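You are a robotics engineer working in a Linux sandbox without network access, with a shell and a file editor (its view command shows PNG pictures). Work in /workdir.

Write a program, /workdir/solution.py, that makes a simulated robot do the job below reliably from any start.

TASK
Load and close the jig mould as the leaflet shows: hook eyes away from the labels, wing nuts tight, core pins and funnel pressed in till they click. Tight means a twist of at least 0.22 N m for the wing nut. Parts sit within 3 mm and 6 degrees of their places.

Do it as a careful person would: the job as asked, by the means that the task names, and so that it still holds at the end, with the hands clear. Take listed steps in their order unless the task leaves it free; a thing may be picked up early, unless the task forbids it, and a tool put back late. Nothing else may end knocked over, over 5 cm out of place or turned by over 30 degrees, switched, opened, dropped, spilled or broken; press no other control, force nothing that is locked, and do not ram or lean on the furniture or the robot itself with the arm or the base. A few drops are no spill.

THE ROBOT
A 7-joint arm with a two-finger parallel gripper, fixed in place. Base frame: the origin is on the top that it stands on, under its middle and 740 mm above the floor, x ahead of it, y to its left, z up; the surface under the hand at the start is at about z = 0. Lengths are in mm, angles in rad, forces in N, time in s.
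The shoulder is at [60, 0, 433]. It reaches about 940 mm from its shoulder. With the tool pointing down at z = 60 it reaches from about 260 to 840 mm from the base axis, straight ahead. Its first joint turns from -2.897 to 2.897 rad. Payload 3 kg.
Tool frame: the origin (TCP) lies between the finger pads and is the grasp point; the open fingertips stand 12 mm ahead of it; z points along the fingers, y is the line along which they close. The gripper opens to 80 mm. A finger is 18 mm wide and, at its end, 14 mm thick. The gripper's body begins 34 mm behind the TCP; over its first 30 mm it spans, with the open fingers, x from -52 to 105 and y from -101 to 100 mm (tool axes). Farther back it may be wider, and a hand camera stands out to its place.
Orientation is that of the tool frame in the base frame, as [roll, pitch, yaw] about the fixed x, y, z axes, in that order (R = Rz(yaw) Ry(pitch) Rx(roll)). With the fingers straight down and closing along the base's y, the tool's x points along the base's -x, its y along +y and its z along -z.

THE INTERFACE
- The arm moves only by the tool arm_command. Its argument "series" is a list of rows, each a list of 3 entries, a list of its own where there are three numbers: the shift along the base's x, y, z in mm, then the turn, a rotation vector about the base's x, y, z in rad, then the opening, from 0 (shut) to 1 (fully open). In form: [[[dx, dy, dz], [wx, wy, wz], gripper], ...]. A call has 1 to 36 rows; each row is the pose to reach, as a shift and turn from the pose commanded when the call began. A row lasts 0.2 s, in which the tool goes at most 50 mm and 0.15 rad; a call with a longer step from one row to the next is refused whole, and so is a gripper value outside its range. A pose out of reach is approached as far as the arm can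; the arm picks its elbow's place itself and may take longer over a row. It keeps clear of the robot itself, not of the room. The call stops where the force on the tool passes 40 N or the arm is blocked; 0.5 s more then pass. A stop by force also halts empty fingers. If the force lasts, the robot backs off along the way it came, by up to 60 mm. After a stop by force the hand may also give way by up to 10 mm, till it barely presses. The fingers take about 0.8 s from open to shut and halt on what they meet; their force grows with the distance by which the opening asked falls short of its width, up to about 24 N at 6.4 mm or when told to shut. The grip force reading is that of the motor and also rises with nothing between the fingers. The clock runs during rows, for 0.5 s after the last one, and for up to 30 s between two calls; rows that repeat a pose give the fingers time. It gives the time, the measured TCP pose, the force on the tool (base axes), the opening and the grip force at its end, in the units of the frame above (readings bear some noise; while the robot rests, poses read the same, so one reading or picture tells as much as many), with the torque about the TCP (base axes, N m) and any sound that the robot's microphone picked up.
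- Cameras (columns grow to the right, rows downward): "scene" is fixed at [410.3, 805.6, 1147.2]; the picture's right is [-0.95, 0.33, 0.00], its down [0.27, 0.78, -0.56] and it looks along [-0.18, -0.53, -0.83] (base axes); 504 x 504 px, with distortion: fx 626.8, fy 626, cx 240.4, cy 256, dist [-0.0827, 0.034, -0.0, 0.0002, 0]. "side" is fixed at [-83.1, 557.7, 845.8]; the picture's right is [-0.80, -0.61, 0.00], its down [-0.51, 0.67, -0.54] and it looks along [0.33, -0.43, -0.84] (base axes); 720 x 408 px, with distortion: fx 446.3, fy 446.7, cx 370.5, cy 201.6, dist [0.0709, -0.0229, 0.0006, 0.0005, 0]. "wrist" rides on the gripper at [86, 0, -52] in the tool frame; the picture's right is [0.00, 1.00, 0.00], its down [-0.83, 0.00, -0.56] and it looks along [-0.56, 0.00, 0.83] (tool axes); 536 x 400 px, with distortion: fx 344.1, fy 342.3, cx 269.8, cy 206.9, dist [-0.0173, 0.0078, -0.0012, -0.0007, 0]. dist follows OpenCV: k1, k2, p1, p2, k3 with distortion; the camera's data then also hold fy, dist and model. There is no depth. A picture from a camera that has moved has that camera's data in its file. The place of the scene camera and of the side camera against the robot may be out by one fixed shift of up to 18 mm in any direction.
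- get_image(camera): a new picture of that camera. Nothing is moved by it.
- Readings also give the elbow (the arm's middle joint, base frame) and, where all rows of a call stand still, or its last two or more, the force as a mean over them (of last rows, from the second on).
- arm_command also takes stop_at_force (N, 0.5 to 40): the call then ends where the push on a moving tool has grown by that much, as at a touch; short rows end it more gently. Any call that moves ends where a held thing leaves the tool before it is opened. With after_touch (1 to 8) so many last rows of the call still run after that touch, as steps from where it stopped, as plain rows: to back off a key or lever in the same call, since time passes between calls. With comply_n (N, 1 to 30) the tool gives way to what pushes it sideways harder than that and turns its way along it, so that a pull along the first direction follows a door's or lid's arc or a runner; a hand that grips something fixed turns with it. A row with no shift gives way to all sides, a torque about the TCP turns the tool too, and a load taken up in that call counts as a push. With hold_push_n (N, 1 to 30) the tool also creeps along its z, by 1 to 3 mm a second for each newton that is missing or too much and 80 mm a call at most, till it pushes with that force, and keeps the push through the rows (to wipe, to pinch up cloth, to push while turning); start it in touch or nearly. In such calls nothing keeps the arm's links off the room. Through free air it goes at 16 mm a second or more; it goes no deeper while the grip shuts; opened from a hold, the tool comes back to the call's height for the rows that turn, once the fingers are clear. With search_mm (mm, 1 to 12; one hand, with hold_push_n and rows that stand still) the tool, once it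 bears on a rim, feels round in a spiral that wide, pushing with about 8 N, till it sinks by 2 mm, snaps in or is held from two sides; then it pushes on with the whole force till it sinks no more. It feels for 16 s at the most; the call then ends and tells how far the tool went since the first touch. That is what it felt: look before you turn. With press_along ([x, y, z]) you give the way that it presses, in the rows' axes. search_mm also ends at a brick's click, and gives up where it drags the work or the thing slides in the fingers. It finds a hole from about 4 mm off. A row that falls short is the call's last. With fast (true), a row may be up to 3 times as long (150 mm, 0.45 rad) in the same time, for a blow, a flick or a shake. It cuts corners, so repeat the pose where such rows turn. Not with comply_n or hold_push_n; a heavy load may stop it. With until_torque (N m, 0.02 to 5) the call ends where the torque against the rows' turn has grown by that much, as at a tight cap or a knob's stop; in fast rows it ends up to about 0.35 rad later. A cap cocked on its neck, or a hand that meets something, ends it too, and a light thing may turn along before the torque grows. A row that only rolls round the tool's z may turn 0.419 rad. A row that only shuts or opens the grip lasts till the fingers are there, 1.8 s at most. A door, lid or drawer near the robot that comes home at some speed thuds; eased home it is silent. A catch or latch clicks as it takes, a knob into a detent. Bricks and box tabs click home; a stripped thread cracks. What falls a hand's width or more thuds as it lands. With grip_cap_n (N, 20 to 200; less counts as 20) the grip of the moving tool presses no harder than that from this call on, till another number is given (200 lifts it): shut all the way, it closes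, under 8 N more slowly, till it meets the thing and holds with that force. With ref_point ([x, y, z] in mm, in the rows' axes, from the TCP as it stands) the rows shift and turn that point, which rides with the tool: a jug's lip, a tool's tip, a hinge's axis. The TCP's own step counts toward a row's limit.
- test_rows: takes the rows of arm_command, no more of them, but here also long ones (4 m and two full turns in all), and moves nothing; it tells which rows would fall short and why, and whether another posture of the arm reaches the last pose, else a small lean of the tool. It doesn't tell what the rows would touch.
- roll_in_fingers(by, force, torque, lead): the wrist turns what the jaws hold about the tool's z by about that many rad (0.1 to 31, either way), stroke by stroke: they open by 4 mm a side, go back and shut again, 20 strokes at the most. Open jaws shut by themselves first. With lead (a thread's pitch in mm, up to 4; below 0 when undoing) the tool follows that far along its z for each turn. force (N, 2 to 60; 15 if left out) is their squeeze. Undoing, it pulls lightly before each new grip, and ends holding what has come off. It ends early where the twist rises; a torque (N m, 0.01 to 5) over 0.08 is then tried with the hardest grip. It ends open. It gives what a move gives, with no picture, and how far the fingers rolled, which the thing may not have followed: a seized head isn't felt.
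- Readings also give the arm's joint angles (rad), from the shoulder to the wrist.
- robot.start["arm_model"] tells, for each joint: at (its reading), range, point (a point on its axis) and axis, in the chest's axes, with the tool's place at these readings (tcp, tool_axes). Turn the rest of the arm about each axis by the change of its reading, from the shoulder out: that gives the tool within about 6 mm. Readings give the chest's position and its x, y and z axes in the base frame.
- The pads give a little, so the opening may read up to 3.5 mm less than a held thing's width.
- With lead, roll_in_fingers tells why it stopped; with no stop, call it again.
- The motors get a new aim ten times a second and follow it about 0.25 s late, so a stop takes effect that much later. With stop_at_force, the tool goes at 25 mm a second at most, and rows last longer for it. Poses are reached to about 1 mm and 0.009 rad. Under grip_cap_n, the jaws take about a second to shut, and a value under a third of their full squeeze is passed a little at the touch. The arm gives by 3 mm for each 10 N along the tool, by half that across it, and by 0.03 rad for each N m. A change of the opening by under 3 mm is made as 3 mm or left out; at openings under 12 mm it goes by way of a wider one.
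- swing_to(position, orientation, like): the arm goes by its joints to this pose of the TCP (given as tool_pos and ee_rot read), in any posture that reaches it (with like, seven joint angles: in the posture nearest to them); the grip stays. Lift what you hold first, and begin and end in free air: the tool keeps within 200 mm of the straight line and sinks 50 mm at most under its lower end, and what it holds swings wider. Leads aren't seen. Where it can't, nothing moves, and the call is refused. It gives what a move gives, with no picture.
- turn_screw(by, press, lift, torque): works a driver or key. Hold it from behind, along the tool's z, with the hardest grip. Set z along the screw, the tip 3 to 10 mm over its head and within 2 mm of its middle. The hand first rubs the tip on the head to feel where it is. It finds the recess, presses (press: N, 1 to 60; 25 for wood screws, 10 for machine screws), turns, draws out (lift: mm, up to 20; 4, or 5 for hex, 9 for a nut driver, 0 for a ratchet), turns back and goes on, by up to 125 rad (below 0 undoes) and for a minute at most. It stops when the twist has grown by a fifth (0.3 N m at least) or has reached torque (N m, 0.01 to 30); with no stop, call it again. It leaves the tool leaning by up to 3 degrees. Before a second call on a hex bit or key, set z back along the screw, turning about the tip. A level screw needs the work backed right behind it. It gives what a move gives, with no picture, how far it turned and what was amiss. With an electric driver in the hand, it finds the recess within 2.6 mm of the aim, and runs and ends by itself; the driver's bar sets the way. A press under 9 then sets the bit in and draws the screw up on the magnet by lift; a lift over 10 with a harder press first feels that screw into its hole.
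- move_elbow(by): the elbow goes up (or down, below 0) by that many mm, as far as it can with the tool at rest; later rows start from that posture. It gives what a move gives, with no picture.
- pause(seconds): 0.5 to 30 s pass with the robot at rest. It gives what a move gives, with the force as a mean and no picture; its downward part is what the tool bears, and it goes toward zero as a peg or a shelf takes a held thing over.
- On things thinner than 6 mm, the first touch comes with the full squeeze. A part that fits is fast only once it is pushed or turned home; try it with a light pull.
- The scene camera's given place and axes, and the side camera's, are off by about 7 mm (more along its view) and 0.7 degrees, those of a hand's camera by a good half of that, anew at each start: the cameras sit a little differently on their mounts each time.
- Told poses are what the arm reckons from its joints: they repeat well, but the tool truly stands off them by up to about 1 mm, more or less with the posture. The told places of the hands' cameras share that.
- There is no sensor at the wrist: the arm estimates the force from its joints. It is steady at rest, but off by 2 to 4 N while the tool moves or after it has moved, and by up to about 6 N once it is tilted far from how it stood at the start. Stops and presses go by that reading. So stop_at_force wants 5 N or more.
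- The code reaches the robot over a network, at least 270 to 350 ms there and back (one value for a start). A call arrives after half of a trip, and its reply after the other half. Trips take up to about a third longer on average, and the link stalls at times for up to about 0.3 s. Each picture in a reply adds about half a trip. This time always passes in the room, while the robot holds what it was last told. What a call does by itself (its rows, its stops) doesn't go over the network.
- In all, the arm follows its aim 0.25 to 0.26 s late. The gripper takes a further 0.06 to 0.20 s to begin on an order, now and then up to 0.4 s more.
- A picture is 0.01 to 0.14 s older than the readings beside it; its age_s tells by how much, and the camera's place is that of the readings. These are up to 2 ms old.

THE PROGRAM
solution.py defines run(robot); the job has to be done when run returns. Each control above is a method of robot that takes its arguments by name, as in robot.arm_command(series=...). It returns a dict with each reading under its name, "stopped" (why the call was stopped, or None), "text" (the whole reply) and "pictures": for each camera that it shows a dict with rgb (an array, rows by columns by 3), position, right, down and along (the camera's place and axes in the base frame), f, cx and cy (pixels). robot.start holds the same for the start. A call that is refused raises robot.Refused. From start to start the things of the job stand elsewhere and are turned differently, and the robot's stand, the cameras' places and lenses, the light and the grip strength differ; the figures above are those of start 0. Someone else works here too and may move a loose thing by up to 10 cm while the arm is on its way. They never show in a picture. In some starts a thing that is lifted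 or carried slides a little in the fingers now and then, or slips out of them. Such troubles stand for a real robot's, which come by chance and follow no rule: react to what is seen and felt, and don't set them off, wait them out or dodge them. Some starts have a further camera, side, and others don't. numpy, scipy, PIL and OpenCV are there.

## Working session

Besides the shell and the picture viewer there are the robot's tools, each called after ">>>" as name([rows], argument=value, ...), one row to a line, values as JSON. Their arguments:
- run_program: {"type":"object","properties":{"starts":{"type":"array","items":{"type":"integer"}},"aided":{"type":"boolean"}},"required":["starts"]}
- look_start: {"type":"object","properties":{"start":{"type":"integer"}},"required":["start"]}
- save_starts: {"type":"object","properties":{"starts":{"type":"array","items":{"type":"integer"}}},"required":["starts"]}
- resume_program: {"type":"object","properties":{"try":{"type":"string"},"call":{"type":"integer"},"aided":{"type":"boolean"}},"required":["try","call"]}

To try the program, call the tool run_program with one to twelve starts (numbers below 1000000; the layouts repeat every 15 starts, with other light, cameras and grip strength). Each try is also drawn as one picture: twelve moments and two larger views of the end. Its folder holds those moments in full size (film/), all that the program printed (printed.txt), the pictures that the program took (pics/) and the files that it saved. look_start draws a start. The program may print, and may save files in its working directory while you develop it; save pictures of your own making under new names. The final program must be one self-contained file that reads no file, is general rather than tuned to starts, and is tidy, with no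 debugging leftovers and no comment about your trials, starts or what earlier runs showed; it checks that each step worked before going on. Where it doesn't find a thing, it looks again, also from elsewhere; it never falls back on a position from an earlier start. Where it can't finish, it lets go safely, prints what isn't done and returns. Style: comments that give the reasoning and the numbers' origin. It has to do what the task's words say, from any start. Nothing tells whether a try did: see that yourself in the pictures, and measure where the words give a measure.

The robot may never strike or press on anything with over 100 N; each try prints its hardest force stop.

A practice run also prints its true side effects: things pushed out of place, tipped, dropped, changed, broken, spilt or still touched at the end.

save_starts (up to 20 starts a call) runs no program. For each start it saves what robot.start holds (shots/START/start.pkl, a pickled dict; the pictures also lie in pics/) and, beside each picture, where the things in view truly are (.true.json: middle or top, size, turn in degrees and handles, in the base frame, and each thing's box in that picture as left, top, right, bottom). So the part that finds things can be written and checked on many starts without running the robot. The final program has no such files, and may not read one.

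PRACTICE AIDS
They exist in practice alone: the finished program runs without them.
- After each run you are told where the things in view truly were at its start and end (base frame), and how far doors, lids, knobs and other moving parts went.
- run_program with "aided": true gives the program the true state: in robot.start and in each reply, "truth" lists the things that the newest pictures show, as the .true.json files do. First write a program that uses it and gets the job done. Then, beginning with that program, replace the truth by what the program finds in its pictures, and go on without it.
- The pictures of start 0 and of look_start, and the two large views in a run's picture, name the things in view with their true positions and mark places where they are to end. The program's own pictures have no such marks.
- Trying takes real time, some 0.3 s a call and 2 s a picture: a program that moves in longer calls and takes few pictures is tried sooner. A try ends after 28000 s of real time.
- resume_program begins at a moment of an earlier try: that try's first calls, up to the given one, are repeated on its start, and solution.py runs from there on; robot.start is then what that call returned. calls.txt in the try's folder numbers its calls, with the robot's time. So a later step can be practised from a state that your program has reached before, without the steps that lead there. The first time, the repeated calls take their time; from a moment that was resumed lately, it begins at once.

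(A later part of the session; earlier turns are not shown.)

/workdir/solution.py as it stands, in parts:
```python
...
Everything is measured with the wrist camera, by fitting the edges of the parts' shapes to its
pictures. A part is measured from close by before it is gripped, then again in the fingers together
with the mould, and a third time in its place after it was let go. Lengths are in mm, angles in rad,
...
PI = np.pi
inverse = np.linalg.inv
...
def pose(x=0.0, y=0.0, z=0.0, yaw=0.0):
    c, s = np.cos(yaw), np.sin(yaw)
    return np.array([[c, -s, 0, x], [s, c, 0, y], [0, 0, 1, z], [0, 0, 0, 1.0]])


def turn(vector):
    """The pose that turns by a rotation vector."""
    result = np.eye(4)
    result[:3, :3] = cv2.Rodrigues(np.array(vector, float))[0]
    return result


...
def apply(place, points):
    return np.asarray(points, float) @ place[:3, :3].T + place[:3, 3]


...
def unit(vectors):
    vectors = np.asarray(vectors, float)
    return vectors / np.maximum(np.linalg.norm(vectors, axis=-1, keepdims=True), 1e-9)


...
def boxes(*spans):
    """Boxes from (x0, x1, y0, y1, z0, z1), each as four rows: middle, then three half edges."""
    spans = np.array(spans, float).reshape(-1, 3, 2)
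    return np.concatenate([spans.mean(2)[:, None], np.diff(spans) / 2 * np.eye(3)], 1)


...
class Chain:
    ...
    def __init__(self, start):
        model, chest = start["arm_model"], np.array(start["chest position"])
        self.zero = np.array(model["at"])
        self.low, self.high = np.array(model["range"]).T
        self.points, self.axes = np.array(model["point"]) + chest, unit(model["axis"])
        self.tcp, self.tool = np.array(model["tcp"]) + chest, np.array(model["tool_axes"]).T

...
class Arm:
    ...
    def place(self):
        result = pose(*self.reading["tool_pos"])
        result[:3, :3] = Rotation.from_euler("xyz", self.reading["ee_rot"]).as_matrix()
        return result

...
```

View /workdir/view/m1.png

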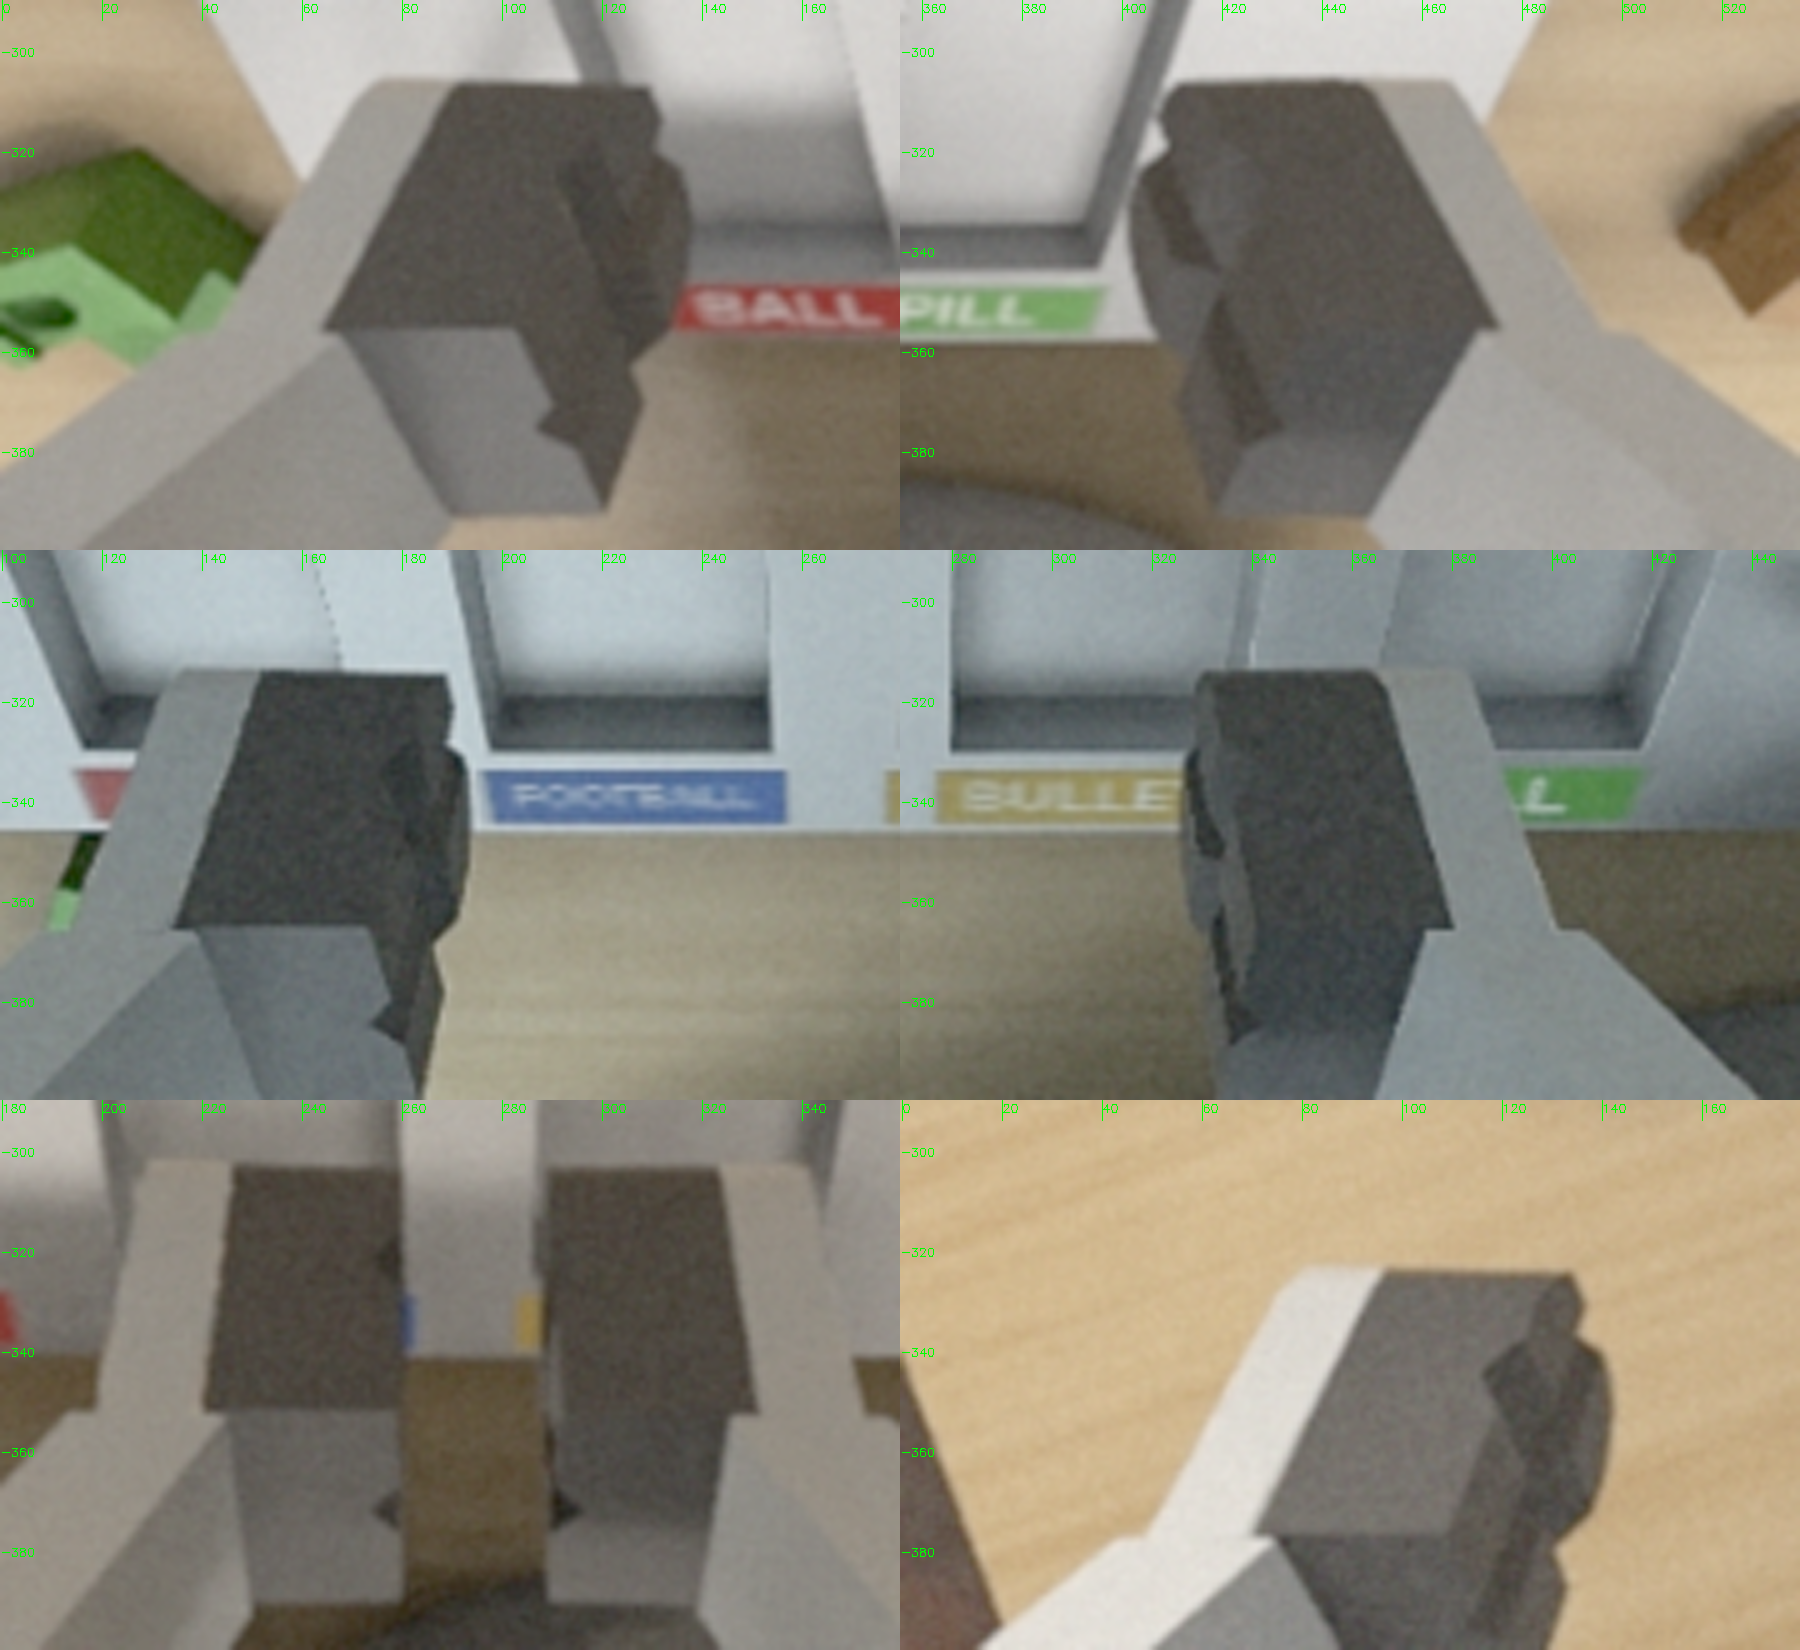

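```bash
cd /workdir; cat > src/b_shapes.py <<'E'
# ----------------------------------------------------------------------------------------------
# The shapes of the things, measured in pictures of them. The origin is under a thing's middle;
# on the mould, x runs along the row of pockets and y away from the labels.
# ----------------------------------------------------------------------------------------------

def line(start, end, step=4.0):
    """Samples of an edge, each as a point and a direction. Corners are left out: they are blurred."""
    start, end = np.array(start, float), np.array(end, float)
    count = max(1, round(np.linalg.norm(end - start) / step))
    shares = (np.arange(count)[:, None] + 0.5) / count
    return np.c_[start + (end - start) * shares, np.tile(unit(end - start), (count, 1))]


def outline(corners, z, step=4.0):
    return np.vstack([line((*a, z), (*b, z), step) for a, b in zip(corners, corners[1:])])


def rectangle(x0, x1, y0, y1, z, step=4.0):
    return outline([(x0, y0), (x1, y0), (x1, y1), (x0, y1), (x0, y0)], z, step)


def circle(x, y, z, radius, count=16, first=0.0, last=2 * PI):
    angles = first + (np.arange(count) + 0.5) * (last - first) / count
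    c, s = np.cos(angles), np.sin(angles)
    return np.c_[x + radius * c, y + radius * s, 0 * c + z, -s, c, 0 * c]


class Shape:
    """Sharp edges, and the solid blocks, upright rounds (x, y, radius, z0, z1) and wire of a thing."""

    def __init__(self, edges=(), blocks=(), rounds=(), wire=None):
        self.edges = np.vstack([np.zeros((0, 6)), *edges])
        self.blocks, self.rounds, self.wire = np.reshape(blocks, (-1, 6)), np.reshape(rounds, (-1, 5)), wire
        self.boxes = boxes(*self.blocks, *[(x - r, x + r, y - r, y + r, z0, z1) for x, y, r, z0, z1 in self.rounds])

    def contours(self, eye):
        """The sharp edges, and the outlines of the round pieces as seen from the eye."""
        edges = [self.edges]
        for x, y, radius, z0, z1 in self.rounds:
            away = np.hypot(eye[0] - x, eye[1] - y)
            if away > 2 * radius:
                for angle in np.arctan2(eye[1] - y, eye[0] - x) + np.arccos(radius / away) * np.array([-1, 1]):
                    side = x + radius * np.cos(angle), y + radius * np.sin(angle)
                    edges.append(line((*side, z0 + 1.5), (*side, z1 - 1.5), 2.5))
        if self.wire is not None:
            aside = WIRE_RADIUS * unit(np.cross(self.wire[:, 3:], eye - self.wire[:, :3]))
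            edges += [self.wire + np.c_[side * aside, 0 * aside] for side in (-1, 1)]
        return np.vstack(edges)

    def hides(self, points, eye, margin):
        """Which points lie behind the thing, grown by the margin, as seen from the eye."""
        ray = eye - points
        ray[np.abs(ray) < 1e-6] = 1e-6
        hidden = np.zeros(len(points), bool)
        for block in self.blocks:
            a, b = (block[::2] - margin - points) / ray, (block[1::2] + margin - points) / ray
            hidden |= np.minimum(a, b).max(1).clip(0) < np.maximum(a, b).min(1).clip(None, 1)
        for x, y, radius, z0, z1 in self.rounds:
            a, b = (z0 - margin - points[:, 2]) / ray[:, 2], (z1 + margin - points[:, 2]) / ray[:, 2]
            first, last = np.minimum(a, b).clip(0), np.maximum(a, b).clip(None, 1)
            nearest = (((x, y) - points[:, :2]) * ray[:, :2]).sum(1) / (ray[:, :2] ** 2).sum(1)
            closest = points[:, :2] + np.clip(nearest, first, last)[:, None] * ray[:, :2]
            hidden |= (first < last) & (np.linalg.norm(closest - (x, y), axis=1) < radius + margin)
        return hidden


POCKETS = (-72.0, -24.0, 24.0, 72.0)
ENDS = (-113.0, 113.0)  # x of the studs and of the dowels
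STUD_Y, DOWEL_Y, LABEL_Y, BOSS_Y = -20.0, 24.0, -45.0, -10.0
PIN_X, PIN_Y = -5.0, 23.2  # a core pin's hole, from the middle of its pocket
WIRE_RADIUS = 1.1

BASE = Shape([rectangle(-130, 130, -52, 52, 26, 6)]
             + [rectangle(x - 16.65, x + 16.65, -36.6, 36.6, 26, 8) for x in POCKETS]
             + [rectangle(x - 17.9, x + 17.9, -50.5, -39.3, 26, 7) for x in POCKETS]
             + [circle(x, DOWEL_Y, 26, 6.25) for x in ENDS],
             [(-130, 130, -52, 52, 0, 26)], [(x, STUD_Y, 3.9, 26, 63) for x in ENDS])
INSERT = Shape([outline([(side * x, y) for x, y in corners], 18, 3) for side in (-1, 1) for corners in
                ([(0, -36), (16, -36), (16, -3), (11.7, -3), (11.7, -31.8), (0, -31.8)],
                 [(0, 36), (16, 36), (16, 15), (11.7, 15), (11.7, 29.2), (0, 29.2)])]
               + [circle(0, -20, 18, 5.7)], [(-16, 16, -36, 36, 0, 18)])
HOOK = Shape(wire=np.vstack([line((-9, 26, 1.1), (-9, -16.5, 1.1), 2.5), circle(0, -16.5, 1.1, 9, 12, PI, 2 * PI),
                             line((9, -16.5, 1.1), (8.4, -10, 1.1), 2.5), line((-8, 27, 1.1), (2, 27, 1.1), 2),
                             circle(5.7, 27, 1.1, 2.6, 7, -2.4, 2.4)]))
HOOK.boxes = boxes((-10, 10, -26.5, 30.5, 0, 2.2))
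DOWEL = Shape([circle(0, 0, 40, 4.5), circle(0, 0, 38.5, 6)], rounds=[(0, 0, 6, 0, 38.5)])
COVER = Shape([rectangle(-130, 130, -38, 38, 10, 5), circle(0, BOSS_Y, 31, 16, 20), circle(0, BOSS_Y, 31, 6.2, 10),
               circle(0, BOSS_Y, 10, 16, 20)]
              + [circle(x, y, 10, r) for x in ENDS for y, r in ((DOWEL_Y, 6.26), (STUD_Y, 4.67))]
              + [circle(x + PIN_X, PIN_Y, 10, 1.95, 8) for x in POCKETS],
              [(-130, 130, -38, 38, 0, 10)], [(0, BOSS_Y, 16, 10, 31)])
WASHER = Shape([circle(0, 0, 8, 10.8, 28), circle(0, 0, 8, 4.4, 20)], rounds=[(0, 0, 11, 0, 8)])
WING = [(8, 1), (12, 4), (19, 11), (19, 17), (15.5, 20.5), (11, 20.3), (7.5, 11)]  # its outline, as (x, z)
NUT = Shape([circle(0, 0, 10, 7.3, 24), circle(0, 0, 10, 4.4, 20)]
            + [line((side * x0, y, z0), (side * x1, y, z1), 2.5) for side in (-1, 1) for y in (-2, 2)
               for (x0, z0), (x1, z1) in zip(WING[1:], WING[2:])],
            [span for side in (-1, 1) for span in ((*sorted((side * 11.5, side * 18)), -2, 2, 10, 18.5),
                                                   (*sorted((side * 8, side * 12)), -2, 2, 4, 12))],
            [(0, 0, 7.7, 0, 10)])
NUT.boxes = boxes((-19, 19, -2, 2, 0, 21), (-8, 8, -8, 8, 0, 10))
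PIN = Shape([circle(0, 0, 14, 6.9, 24), circle(0, 0, 0, 7, 16)], rounds=[(0, 0, 7, 0, 14)])  # the origin is under its head
FUNNEL = Shape([circle(0, 0, 20, 15, 28), circle(0, 0, 20, 12.35, 24)])  # the origin is under its cup
FUNNEL.boxes = boxes((-15, 15, -15, 15, 0, 20))
RACK = Shape([rectangle(-92, 92, -30, -8, 18, 6), rectangle(-92, 92, 21, 34, 18, 6)], [(-92, 92, -30, 34, 0, 17)])
HOLDER = Shape([rectangle(-90.5, 90.5, -46, 46, 18, 6)], [(-90.5, 90.5, -46, 46, 0, 18)])


def fingers(opening):
    """The fingers in the tool's frame. The edges are those of the dark pads' faces towards the camera."""
    edges, blocks = [], []
    for side in (-1, 1):
        y = side * opening / 2
        edges += [line((FX, y + side * FY, 10), (FX, y + side * FY, -3), 1),
                  line((FX, y + side * 1.5, FZ), (FX, y + side * 9, FZ), 1)]
        blocks += [(-9, 9, *sorted((y, y + side * 14)), -8, 12), (-10.5, 10.5, *sorted((y + side * 9, y + side * 27)), -34, -6)]
    return Shape(edges, blocks)


FX, FY, FZ = 8.75, 10.0, 12.0

E
cat > src/c_vision.py <<'E'
# ----------------------------------------------------------------------------------------------
# Seeing
# ----------------------------------------------------------------------------------------------

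def orientation_maps(image, weak):
    """Cosine and sine of twice the gradient's direction, faded out for gradients under `weak`."""
    gx, gy = (cv2.Sobel(image, cv2.CV_32F, *order, scale=0.125) for order in ((1, 0), (0, 1)))
    xx, yy, xy = (gx * gx).mean(2), (gy * gy).mean(2), (gx * gy).mean(2)
    return np.dstack([xx - yy, 2 * xy]) / (xx + yy + weak ** 2)[..., None]


def adjusted(place, change):
    """The pose shifted (mm) and turned (rad) along and about its own axes."""
    return place @ pose(*change[:3]) @ turn(change[3:])


class View:
    """A picture of the wrist camera. `things` are the (shape, pose) that may hide something in it."""

    def __init__(self, picture, tool, opening, mount, things=()):
        self.picture, self.tool, self.camera = picture, tool, tool @ mount
        self.opening, self.things = opening, list(things)
        # On a log scale an edge is as strong in the shade as in the light.
        self.image = cv2.GaussianBlur(np.log(picture["rgb"].astype(np.float32) + 14), (0, 0), 0.7)
        self.size = np.array(self.image.shape[1::-1])

    def pixels(self, points):
        local = (points - self.camera[:3, 3]) @ self.camera[:3, :3]
        x, y = (local[..., :2] / np.maximum(local[..., 2:], 10)).T
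        k1, k2, p1, p2, _ = self.picture["dist"]
        r = np.minimum(x * x + y * y, 2)
        scale = 1 + k1 * r + k2 * r * r
        u, v = x * scale + 2 * p1 * x * y + p2 * (r + 2 * x * x), y * scale + p1 * (r + 2 * y * y) + 2 * p2 * x * y
        return np.array([self.picture["f"] * u + self.picture["cx"], self.picture["fy"] * v + self.picture["cy"]]).T

    def shows(self, points, but=None):
        """Which points are in the picture and not behind the fingers or a thing other than `but`."""
        pixels = self.pixels(points)
        shown = ((pixels > 3) & (pixels < self.size - 4)).all(1)
        blockers = [(shape, place, 0.3) for shape, place in self.things if place is not but]
        if but is not self.tool:
            blockers.append((fingers(self.opening), self.tool, 0.8))
        for shape, place, margin in blockers:
            back = inverse(place)
            shown &= ~shape.hides(apply(back, points), apply(back, self.camera[:3, 3]), margin)
        return shown

    def visible_edges(self, shape, place, but=None):
        eye = apply(inverse(place), self.camera[:3, 3])
        edges = shape.contours(eye)
        return edges[~shape.hides(edges[:, :3], eye, -0.45) & self.shows(apply(place, edges[:, :3]), but)]

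    def project(self, edges, places):
        """Pixels and unit normals of edge samples, for one pose or many."""
        rotations = np.swapaxes(places[..., :3, :3], -1, -2)
        points = edges[:, :3] @ rotations + places[..., None, :3, 3]
        pixels = self.pixels(points)
        along = unit(self.pixels(points + 0.1 * edges[:, 3:] @ rotations) - pixels)
        return pixels, along[..., ::-1] * (-1, 1)

    def sample(self, image, pixels):
        return np.stack([map_coordinates(image[..., k], [pixels[..., 1], pixels[..., 0]], order=1, mode="nearest")
                         for k in range(image.shape[2])], -1)

    def colour(self, points):
        """The median colour at those of the points that can be seen, or None."""
        points = points[self.shows(points)]
        return np.median(self.sample(self.image, self.pixels(points)), 0) if len(points) else None

    def agreement(self, edges, places, blur):
        """For each pose, how well the picture's edges agree with the given ones: from -1 to 1."""
        maps = cv2.GaussianBlur(orientation_maps(self.image, 0.025), (0, 0), blur)
        pixels, normals = self.project(edges, np.asarray(places))
        c, s = self.sample(maps, pixels).T
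        nx, ny = normals.T
        inside = ((pixels > 0) & (pixels < self.size - 1)).all(-1).T
        return ((c * (nx * nx - ny * ny) + s * 2 * nx * ny) * inside).mean(0)

    def match(self, edges, place, reach):
        """For each sample the picture's edge within reach px across it: pixels, normals and weights."""
        pixels, normals = self.project(edges, place)
        offsets = np.arange(-reach - 1, reach + 1.01, 0.5)
        strip = pixels[:, None, None] + offsets[:, None] * normals[:, None, None]
        strip = strip + np.array([-1.2, 0, 1.2])[:, None, None] * (normals[:, ::-1] * (1, -1))[:, None, None]
        # Edges are put half way up in the picture's own scale; the log would pull them to the dark side.
        profile = np.exp(self.sample(self.image, strip)).mean(1)
        slope = np.linalg.norm(profile[:, 2:] - profile[:, :-2], axis=2) / profile.mean((1, 2))[:, None] / 3 ** 0.5
        before, here, after, offsets = slope[:, :-2], slope[:, 1:-1], slope[:, 2:], offsets[2:-2]
        peaks = here * ((here >= before) & (here >= after))
        best = np.arange(len(edges)), np.argmax(peaks * np.exp(-0.5 * (offsets / reach) ** 2), 1)
        bend = np.minimum(before[best] - 2 * here[best] + after[best], -1e-6)
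        offset = offsets[best[1]] + np.clip(0.25 * (before[best] - after[best]) / bend, -0.25, 0.25)
        return pixels + offset[:, None] * normals, normals, peaks[best] ** 2 / (peaks[best] ** 2 + 0.03 ** 2)

    def fit(self, shape, place, doubt, reaches=(4, 2.5, 1.5, 1.5), but=None):
        """The pose that fits the picture's edges best, and the share of them that it explains.

        `doubt` tells by how much the given pose may be off along and about its own axes.
        """
        first, total, support = place, np.zeros(6), 0.0
        steps = np.array([1, 1, 1, 0.01, 0.01, 0.01]) * 0.05
        for reach in reaches:
            edges = self.visible_edges(shape, place, but)
            if len(edges) < 6:
                return place, 0.0
            targets, normals, weights = self.match(edges, place, reach)
            for _ in range(3):
                trials = np.array([adjusted(first, total + step) for step in np.vstack([np.zeros(6), np.diag(steps)])])
                misses = ((self.project(edges, trials)[0] - targets) * normals).sum(2)
                slopes = (misses[1:] - misses[0]) / steps[:, None]
                trust = weights / (1 + (misses[0] / (reach / 3)) ** 2)
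                prior = 1 / np.square(doubt)  # an edge is taken to be good to about 1 px
                total = total - np.linalg.solve(slopes * trust @ slopes.T + np.diag(prior),
                                                slopes * trust @ misses[0] + prior * total)
            place = adjusted(first, total)
            support = np.mean(weights * (np.abs(misses[0]) < 1.0))
        return place, support


E
cat > dev/build.sh <<'E'
#!/bin/bash
cd /workdir; cat src/*.py "$@" > solution.py
E
chmod +x dev/build.sh; dev/build.sh
cat > dev/vz.py <<'E'
import sys,pickle,glob,time; sys.path.insert(0,'/workdir')
import solution as S
from solution import *
np.set_printoptions(precision=2,suppress=True,linewidth=180)
NOM=np.eye(4); NOM[:3,:3]=np.array([[0,1,0],[-.827,0,-.5622],[-.5622,0,.827]]).T; NOM[:3,3]=[86.2,0,-51.9]
def told(c):
    T=np.eye(4); u,_,v=np.linalg.svd(np.array([c['right'],c['down'],c['along']]).T); T[:3,:3]=u@v; T[:3,3]=c['position']; return T
def read(c):
    T=pose(*c['tool_pos']); T[:3,:3]=Rotation.from_euler('xyz',c['ee_rot']).as_matrix(); return T
def load(f,mount=None,src='cam'):
    c=pickle.load(open(f,'rb'))
    if 'pictures' in c: c=c['pictures']['wrist']
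    v=View(c,told(c)@inverse(NOM) if src=='cam' else read(c),c.get('width',80),NOM if mount is None else mount); v.name=f; return v
def truths(d):
    T={}
    for f in glob.glob(d+'/*.pkl'):
        for t in pickle.load(open(f,'rb')).get('truth') or []: T[(t['name'],tuple(t['centre'][:2]))]=t
    return list(T.values())
def tpose(t,z=None): return pose(*t['centre'][:2],t['foot_top_z'][0] if z is None else z,np.radians(t['yaw']))
def P6(T): return np.r_[T[:3,3],np.degrees(Rotation.from_matrix(T[:3,:3]).as_euler('xyz'))]
def draw(v,items,k=3,crop=True,pad=14,text=None):
    im=cv2.resize(v.picture['rgb'][:,:,::-1],None,fx=k,fy=k,interpolation=cv2.INTER_CUBIC); im=(255*(im/255.)**0.7).astype(np.uint8); U=[]
    for shape,place in items:
        e=v.visible_edges(shape,place,place); uv=v.pixels(apply(place,e[:,:3])); U.append(uv)
        for a,b in uv: cv2.circle(im,(int((a+.5)*k),int((b+.5)*k)),1,(0,255,0),-1)
    U=np.vstack(U) if U else []
    if crop and len(U):
        lo=np.clip(U.min(0)-pad,0,[535,399])*k; hi=np.clip(U.max(0)+pad,0,[535,399])*k; im=im[int(lo[1]):int(hi[1])+1,int(lo[0]):int(hi[0])+1].copy()
    if text: cv2.putText(im,text,(2,12),0,.42,(0,255,255))
    return im
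def tile(ims,out='/workdir/view/m1.png',W=1900):
    rows=[];cur=[];w=0
    for im in ims:
        im=im[:,:W]
        if w+im.shape[1]>W: rows.append(cur);cur=[];w=0
        cur.append(im);w+=im.shape[1]
    rows.append(cur); o=[]
    for r in rows:
        h=max(i.shape[0] for i in r); x=np.hstack([np.pad(i,((0,h-i.shape[0]),(0,0),(0,0))) for i in r]); o.append(np.pad(x,((0,2),(0,W-x.shape[1]),(0,0))))
    cv2.imwrite(out,np.vstack(o))
DIRS=sorted(glob.glob('/workdir/runs/029*')+glob.glob('/workdir/runs/031*'))
E
cat > dev/t4.py <<'E'
from vz import *
from scipy.optimize import least_squares
# mount from the base alone, with both pose sources; then finger edge positions
ims=[]
for d in DIRS:
    if not glob.glob(d+'/b7.pkl'): continue
    B0=tpose([t for t in truths(d) if t['name']=='mould base'][0])
    for src in('cam','read'):
        V=[load(f,src=src) for f in sorted(glob.glob(d+'/b?.pkl'))]; F=[]
        for v in V:
            g=[B0@pose(x,y) for x in range(-8,9,2) for y in range(-10,11,2)]
            P=g[np.argmax(v.agreement(v.visible_edges(BASE,B0),g,2))]
            P,s=v.fit(BASE,P,[9,9,9,.03,.03,.03],(8,5,3,2,1.5,1.5)); F.append(inverse(v.camera)@P)
        def res(x):
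            M=adjusted(NOM,x[:6]); B=adjusted(B0,np.r_[x[6:9],0,0,x[9]]); out=[]
            for v,f in zip(V,F):
                E=inverse(v.tool)@B@inverse(M@f); out.append(np.r_[E[:3,3]/.3,Rotation.from_matrix(E[:3,:3]).as_rotvec()/.002])
            return np.r_[np.concatenate(out),x[:3]/4,x[3:6]/.007,x[8]/.7]
        s=least_squares(res,np.zeros(10)); r=s.fun[:48].reshape(8,6)
        print(d[-2:],src.ljust(4),s.x[:3],1000*s.x[3:6],'base',s.x[6:9],'rms',np.sqrt((r**2).mean(0))*[.3,.3,.3,2,2,2])
        if src=='cam':
            M=adjusted(NOM,s.x[:6]); out=[]
            for k in (0,4,5):
                v=V[k]; v.camera=v.tool@M; P,sc=v.fit(fingers(v.opening),v.tool,[1e-3,5,5,1e-5,1e-5,1e-5],(8,5,3,2,1.5),v.tool); out.append(np.r_[(inverse(v.tool)@P)[1:3,3],sc])
                if len(ims)<6: ims.append(draw(v,[(fingers(v.opening),v.tool)],3))
            print('     fingers',*out)
tile(ims)
E
cd dev; time python3 t4.py
```

```text
15 cam  [2.15 1.15 1.69] [ 0.13 -0.53  2.87] base [-0.67 -0.64  0.04] rms [0.16 0.25 0.22 1.58 1.65 1.4 ]
     fingers [ 0.67 -2.83  0.69] [-0.57 -2.86  0.69] [-0.6  -2.86  0.69]
15 read [2.5  1.19 1.93] [-1.7  -0.87  2.5 ] base [ 0.49 -0.71  0.03] rms [0.24 0.21 0.32 1.67 1.77 1.15]
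16 cam  [-1.59 -3.02 -1.04] [-3.61  5.11  0.16] base [-0.24  0.48  0.03] rms [0.05 0.18 0.25 1.32 1.93 1.26]
     fingers [ 0.66 -1.12  0.37] [ 0.57 -0.12  0.48] [ 0.53 -2.37  0.71]
16 read [-1.56 -3.08 -0.88] [-3.47  5.65  0.2 ] base [-0.03 -0.38  0.03] rms [0.14 0.2  0.4  2.81 1.76 1.82]
17 cam  [3.04 0.8  0.02] [ 1.45 -1.27  1.31] base [-0.02  0.59  0.  ] rms [0.22 0.18 0.29 1.63 1.31 1.62]
     fingers [ 0.68 -1.36  0.48] [ 0.61 -3.2   0.68] [ 0.52 -3.19  0.69]
17 read [3.35 0.57 0.01] [ 0.78 -1.49  0.29] base [ 0.5  -0.19  0.03] rms [0.4  0.4  0.23 2.7  1.41 2.12]
18 cam  [-0.1   2.06  5.75] [-0.37 -9.33 -0.46] base [-0.35  0.28  0.21] rms [ 1.28  0.37  1.84  7.7  10.45  6.57]
     fingers [-0.16  0.87  0.21] [ 0.27 -2.52  0.43] [ 0.4  -2.68  0.6 ]
18 read [0.29 2.07 5.27] [1.56 1.62 2.25] base [ 1.25 -0.34 -0.17] rms [ 1.52  0.51  3.25 12.85 13.53  8.61]
20 cam  [-1.49  3.35 -0.81] [ 1.99 -2.54 -3.51] base [ 0.19  0.16 -0.08] rms [0.08 0.18 0.37 1.51 1.49 1.14]
     fingers [-0.22 -2.8   0.4 ] [ 0.3  -2.82  0.7 ] [ 0.28 -2.87  0.68]
20 read [-1.4   3.25 -0.82] [ 2.37 -0.95 -5.01] base [ 0.19 -0.78 -0.07] rms [0.13 0.14 0.29 3.08 1.91 1.44]
24 cam  [ 7.73  6.41 -5.42] [  2.49 -15.02  42.16] base [ 5.27 -3.43  5.  ] rms [ 3.41  1.44  3.38 13.42 37.52  7.46]
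     fingers [ 2.43 -0.24  0.63] [ 0.28 -1.39  0.13] [ 0.53 -1.99  0.18]
24 read [ -9.74  -3.03 -10.56] [0.89 8.86 5.6 ] base [-8.04  6.45  3.24] rms [ 3.54  1.42  3.37 19.43 29.78  8.11]
28 cam  [-0.03  1.06 -3.9 ] [-1.99  0.93 -1.45] base [ 0.57 -1.07 -0.12] rms [0.2  0.24 0.5  2.22 2.21 1.48]
     fingers [-0.67 -3.    0.68] [-0.68 -2.93  0.69] [-0.62 -2.9   0.69]
28 read [ 0.06  5.31 -7.49] [ 8.62  1.91 -0.74] base [ 0.29 -0.02  4.18] rms [ 3.56  0.31  0.53  2.73 28.58  1.37]
real	0m10.072s
user	0m9.423s
sys	0m0.443s
```

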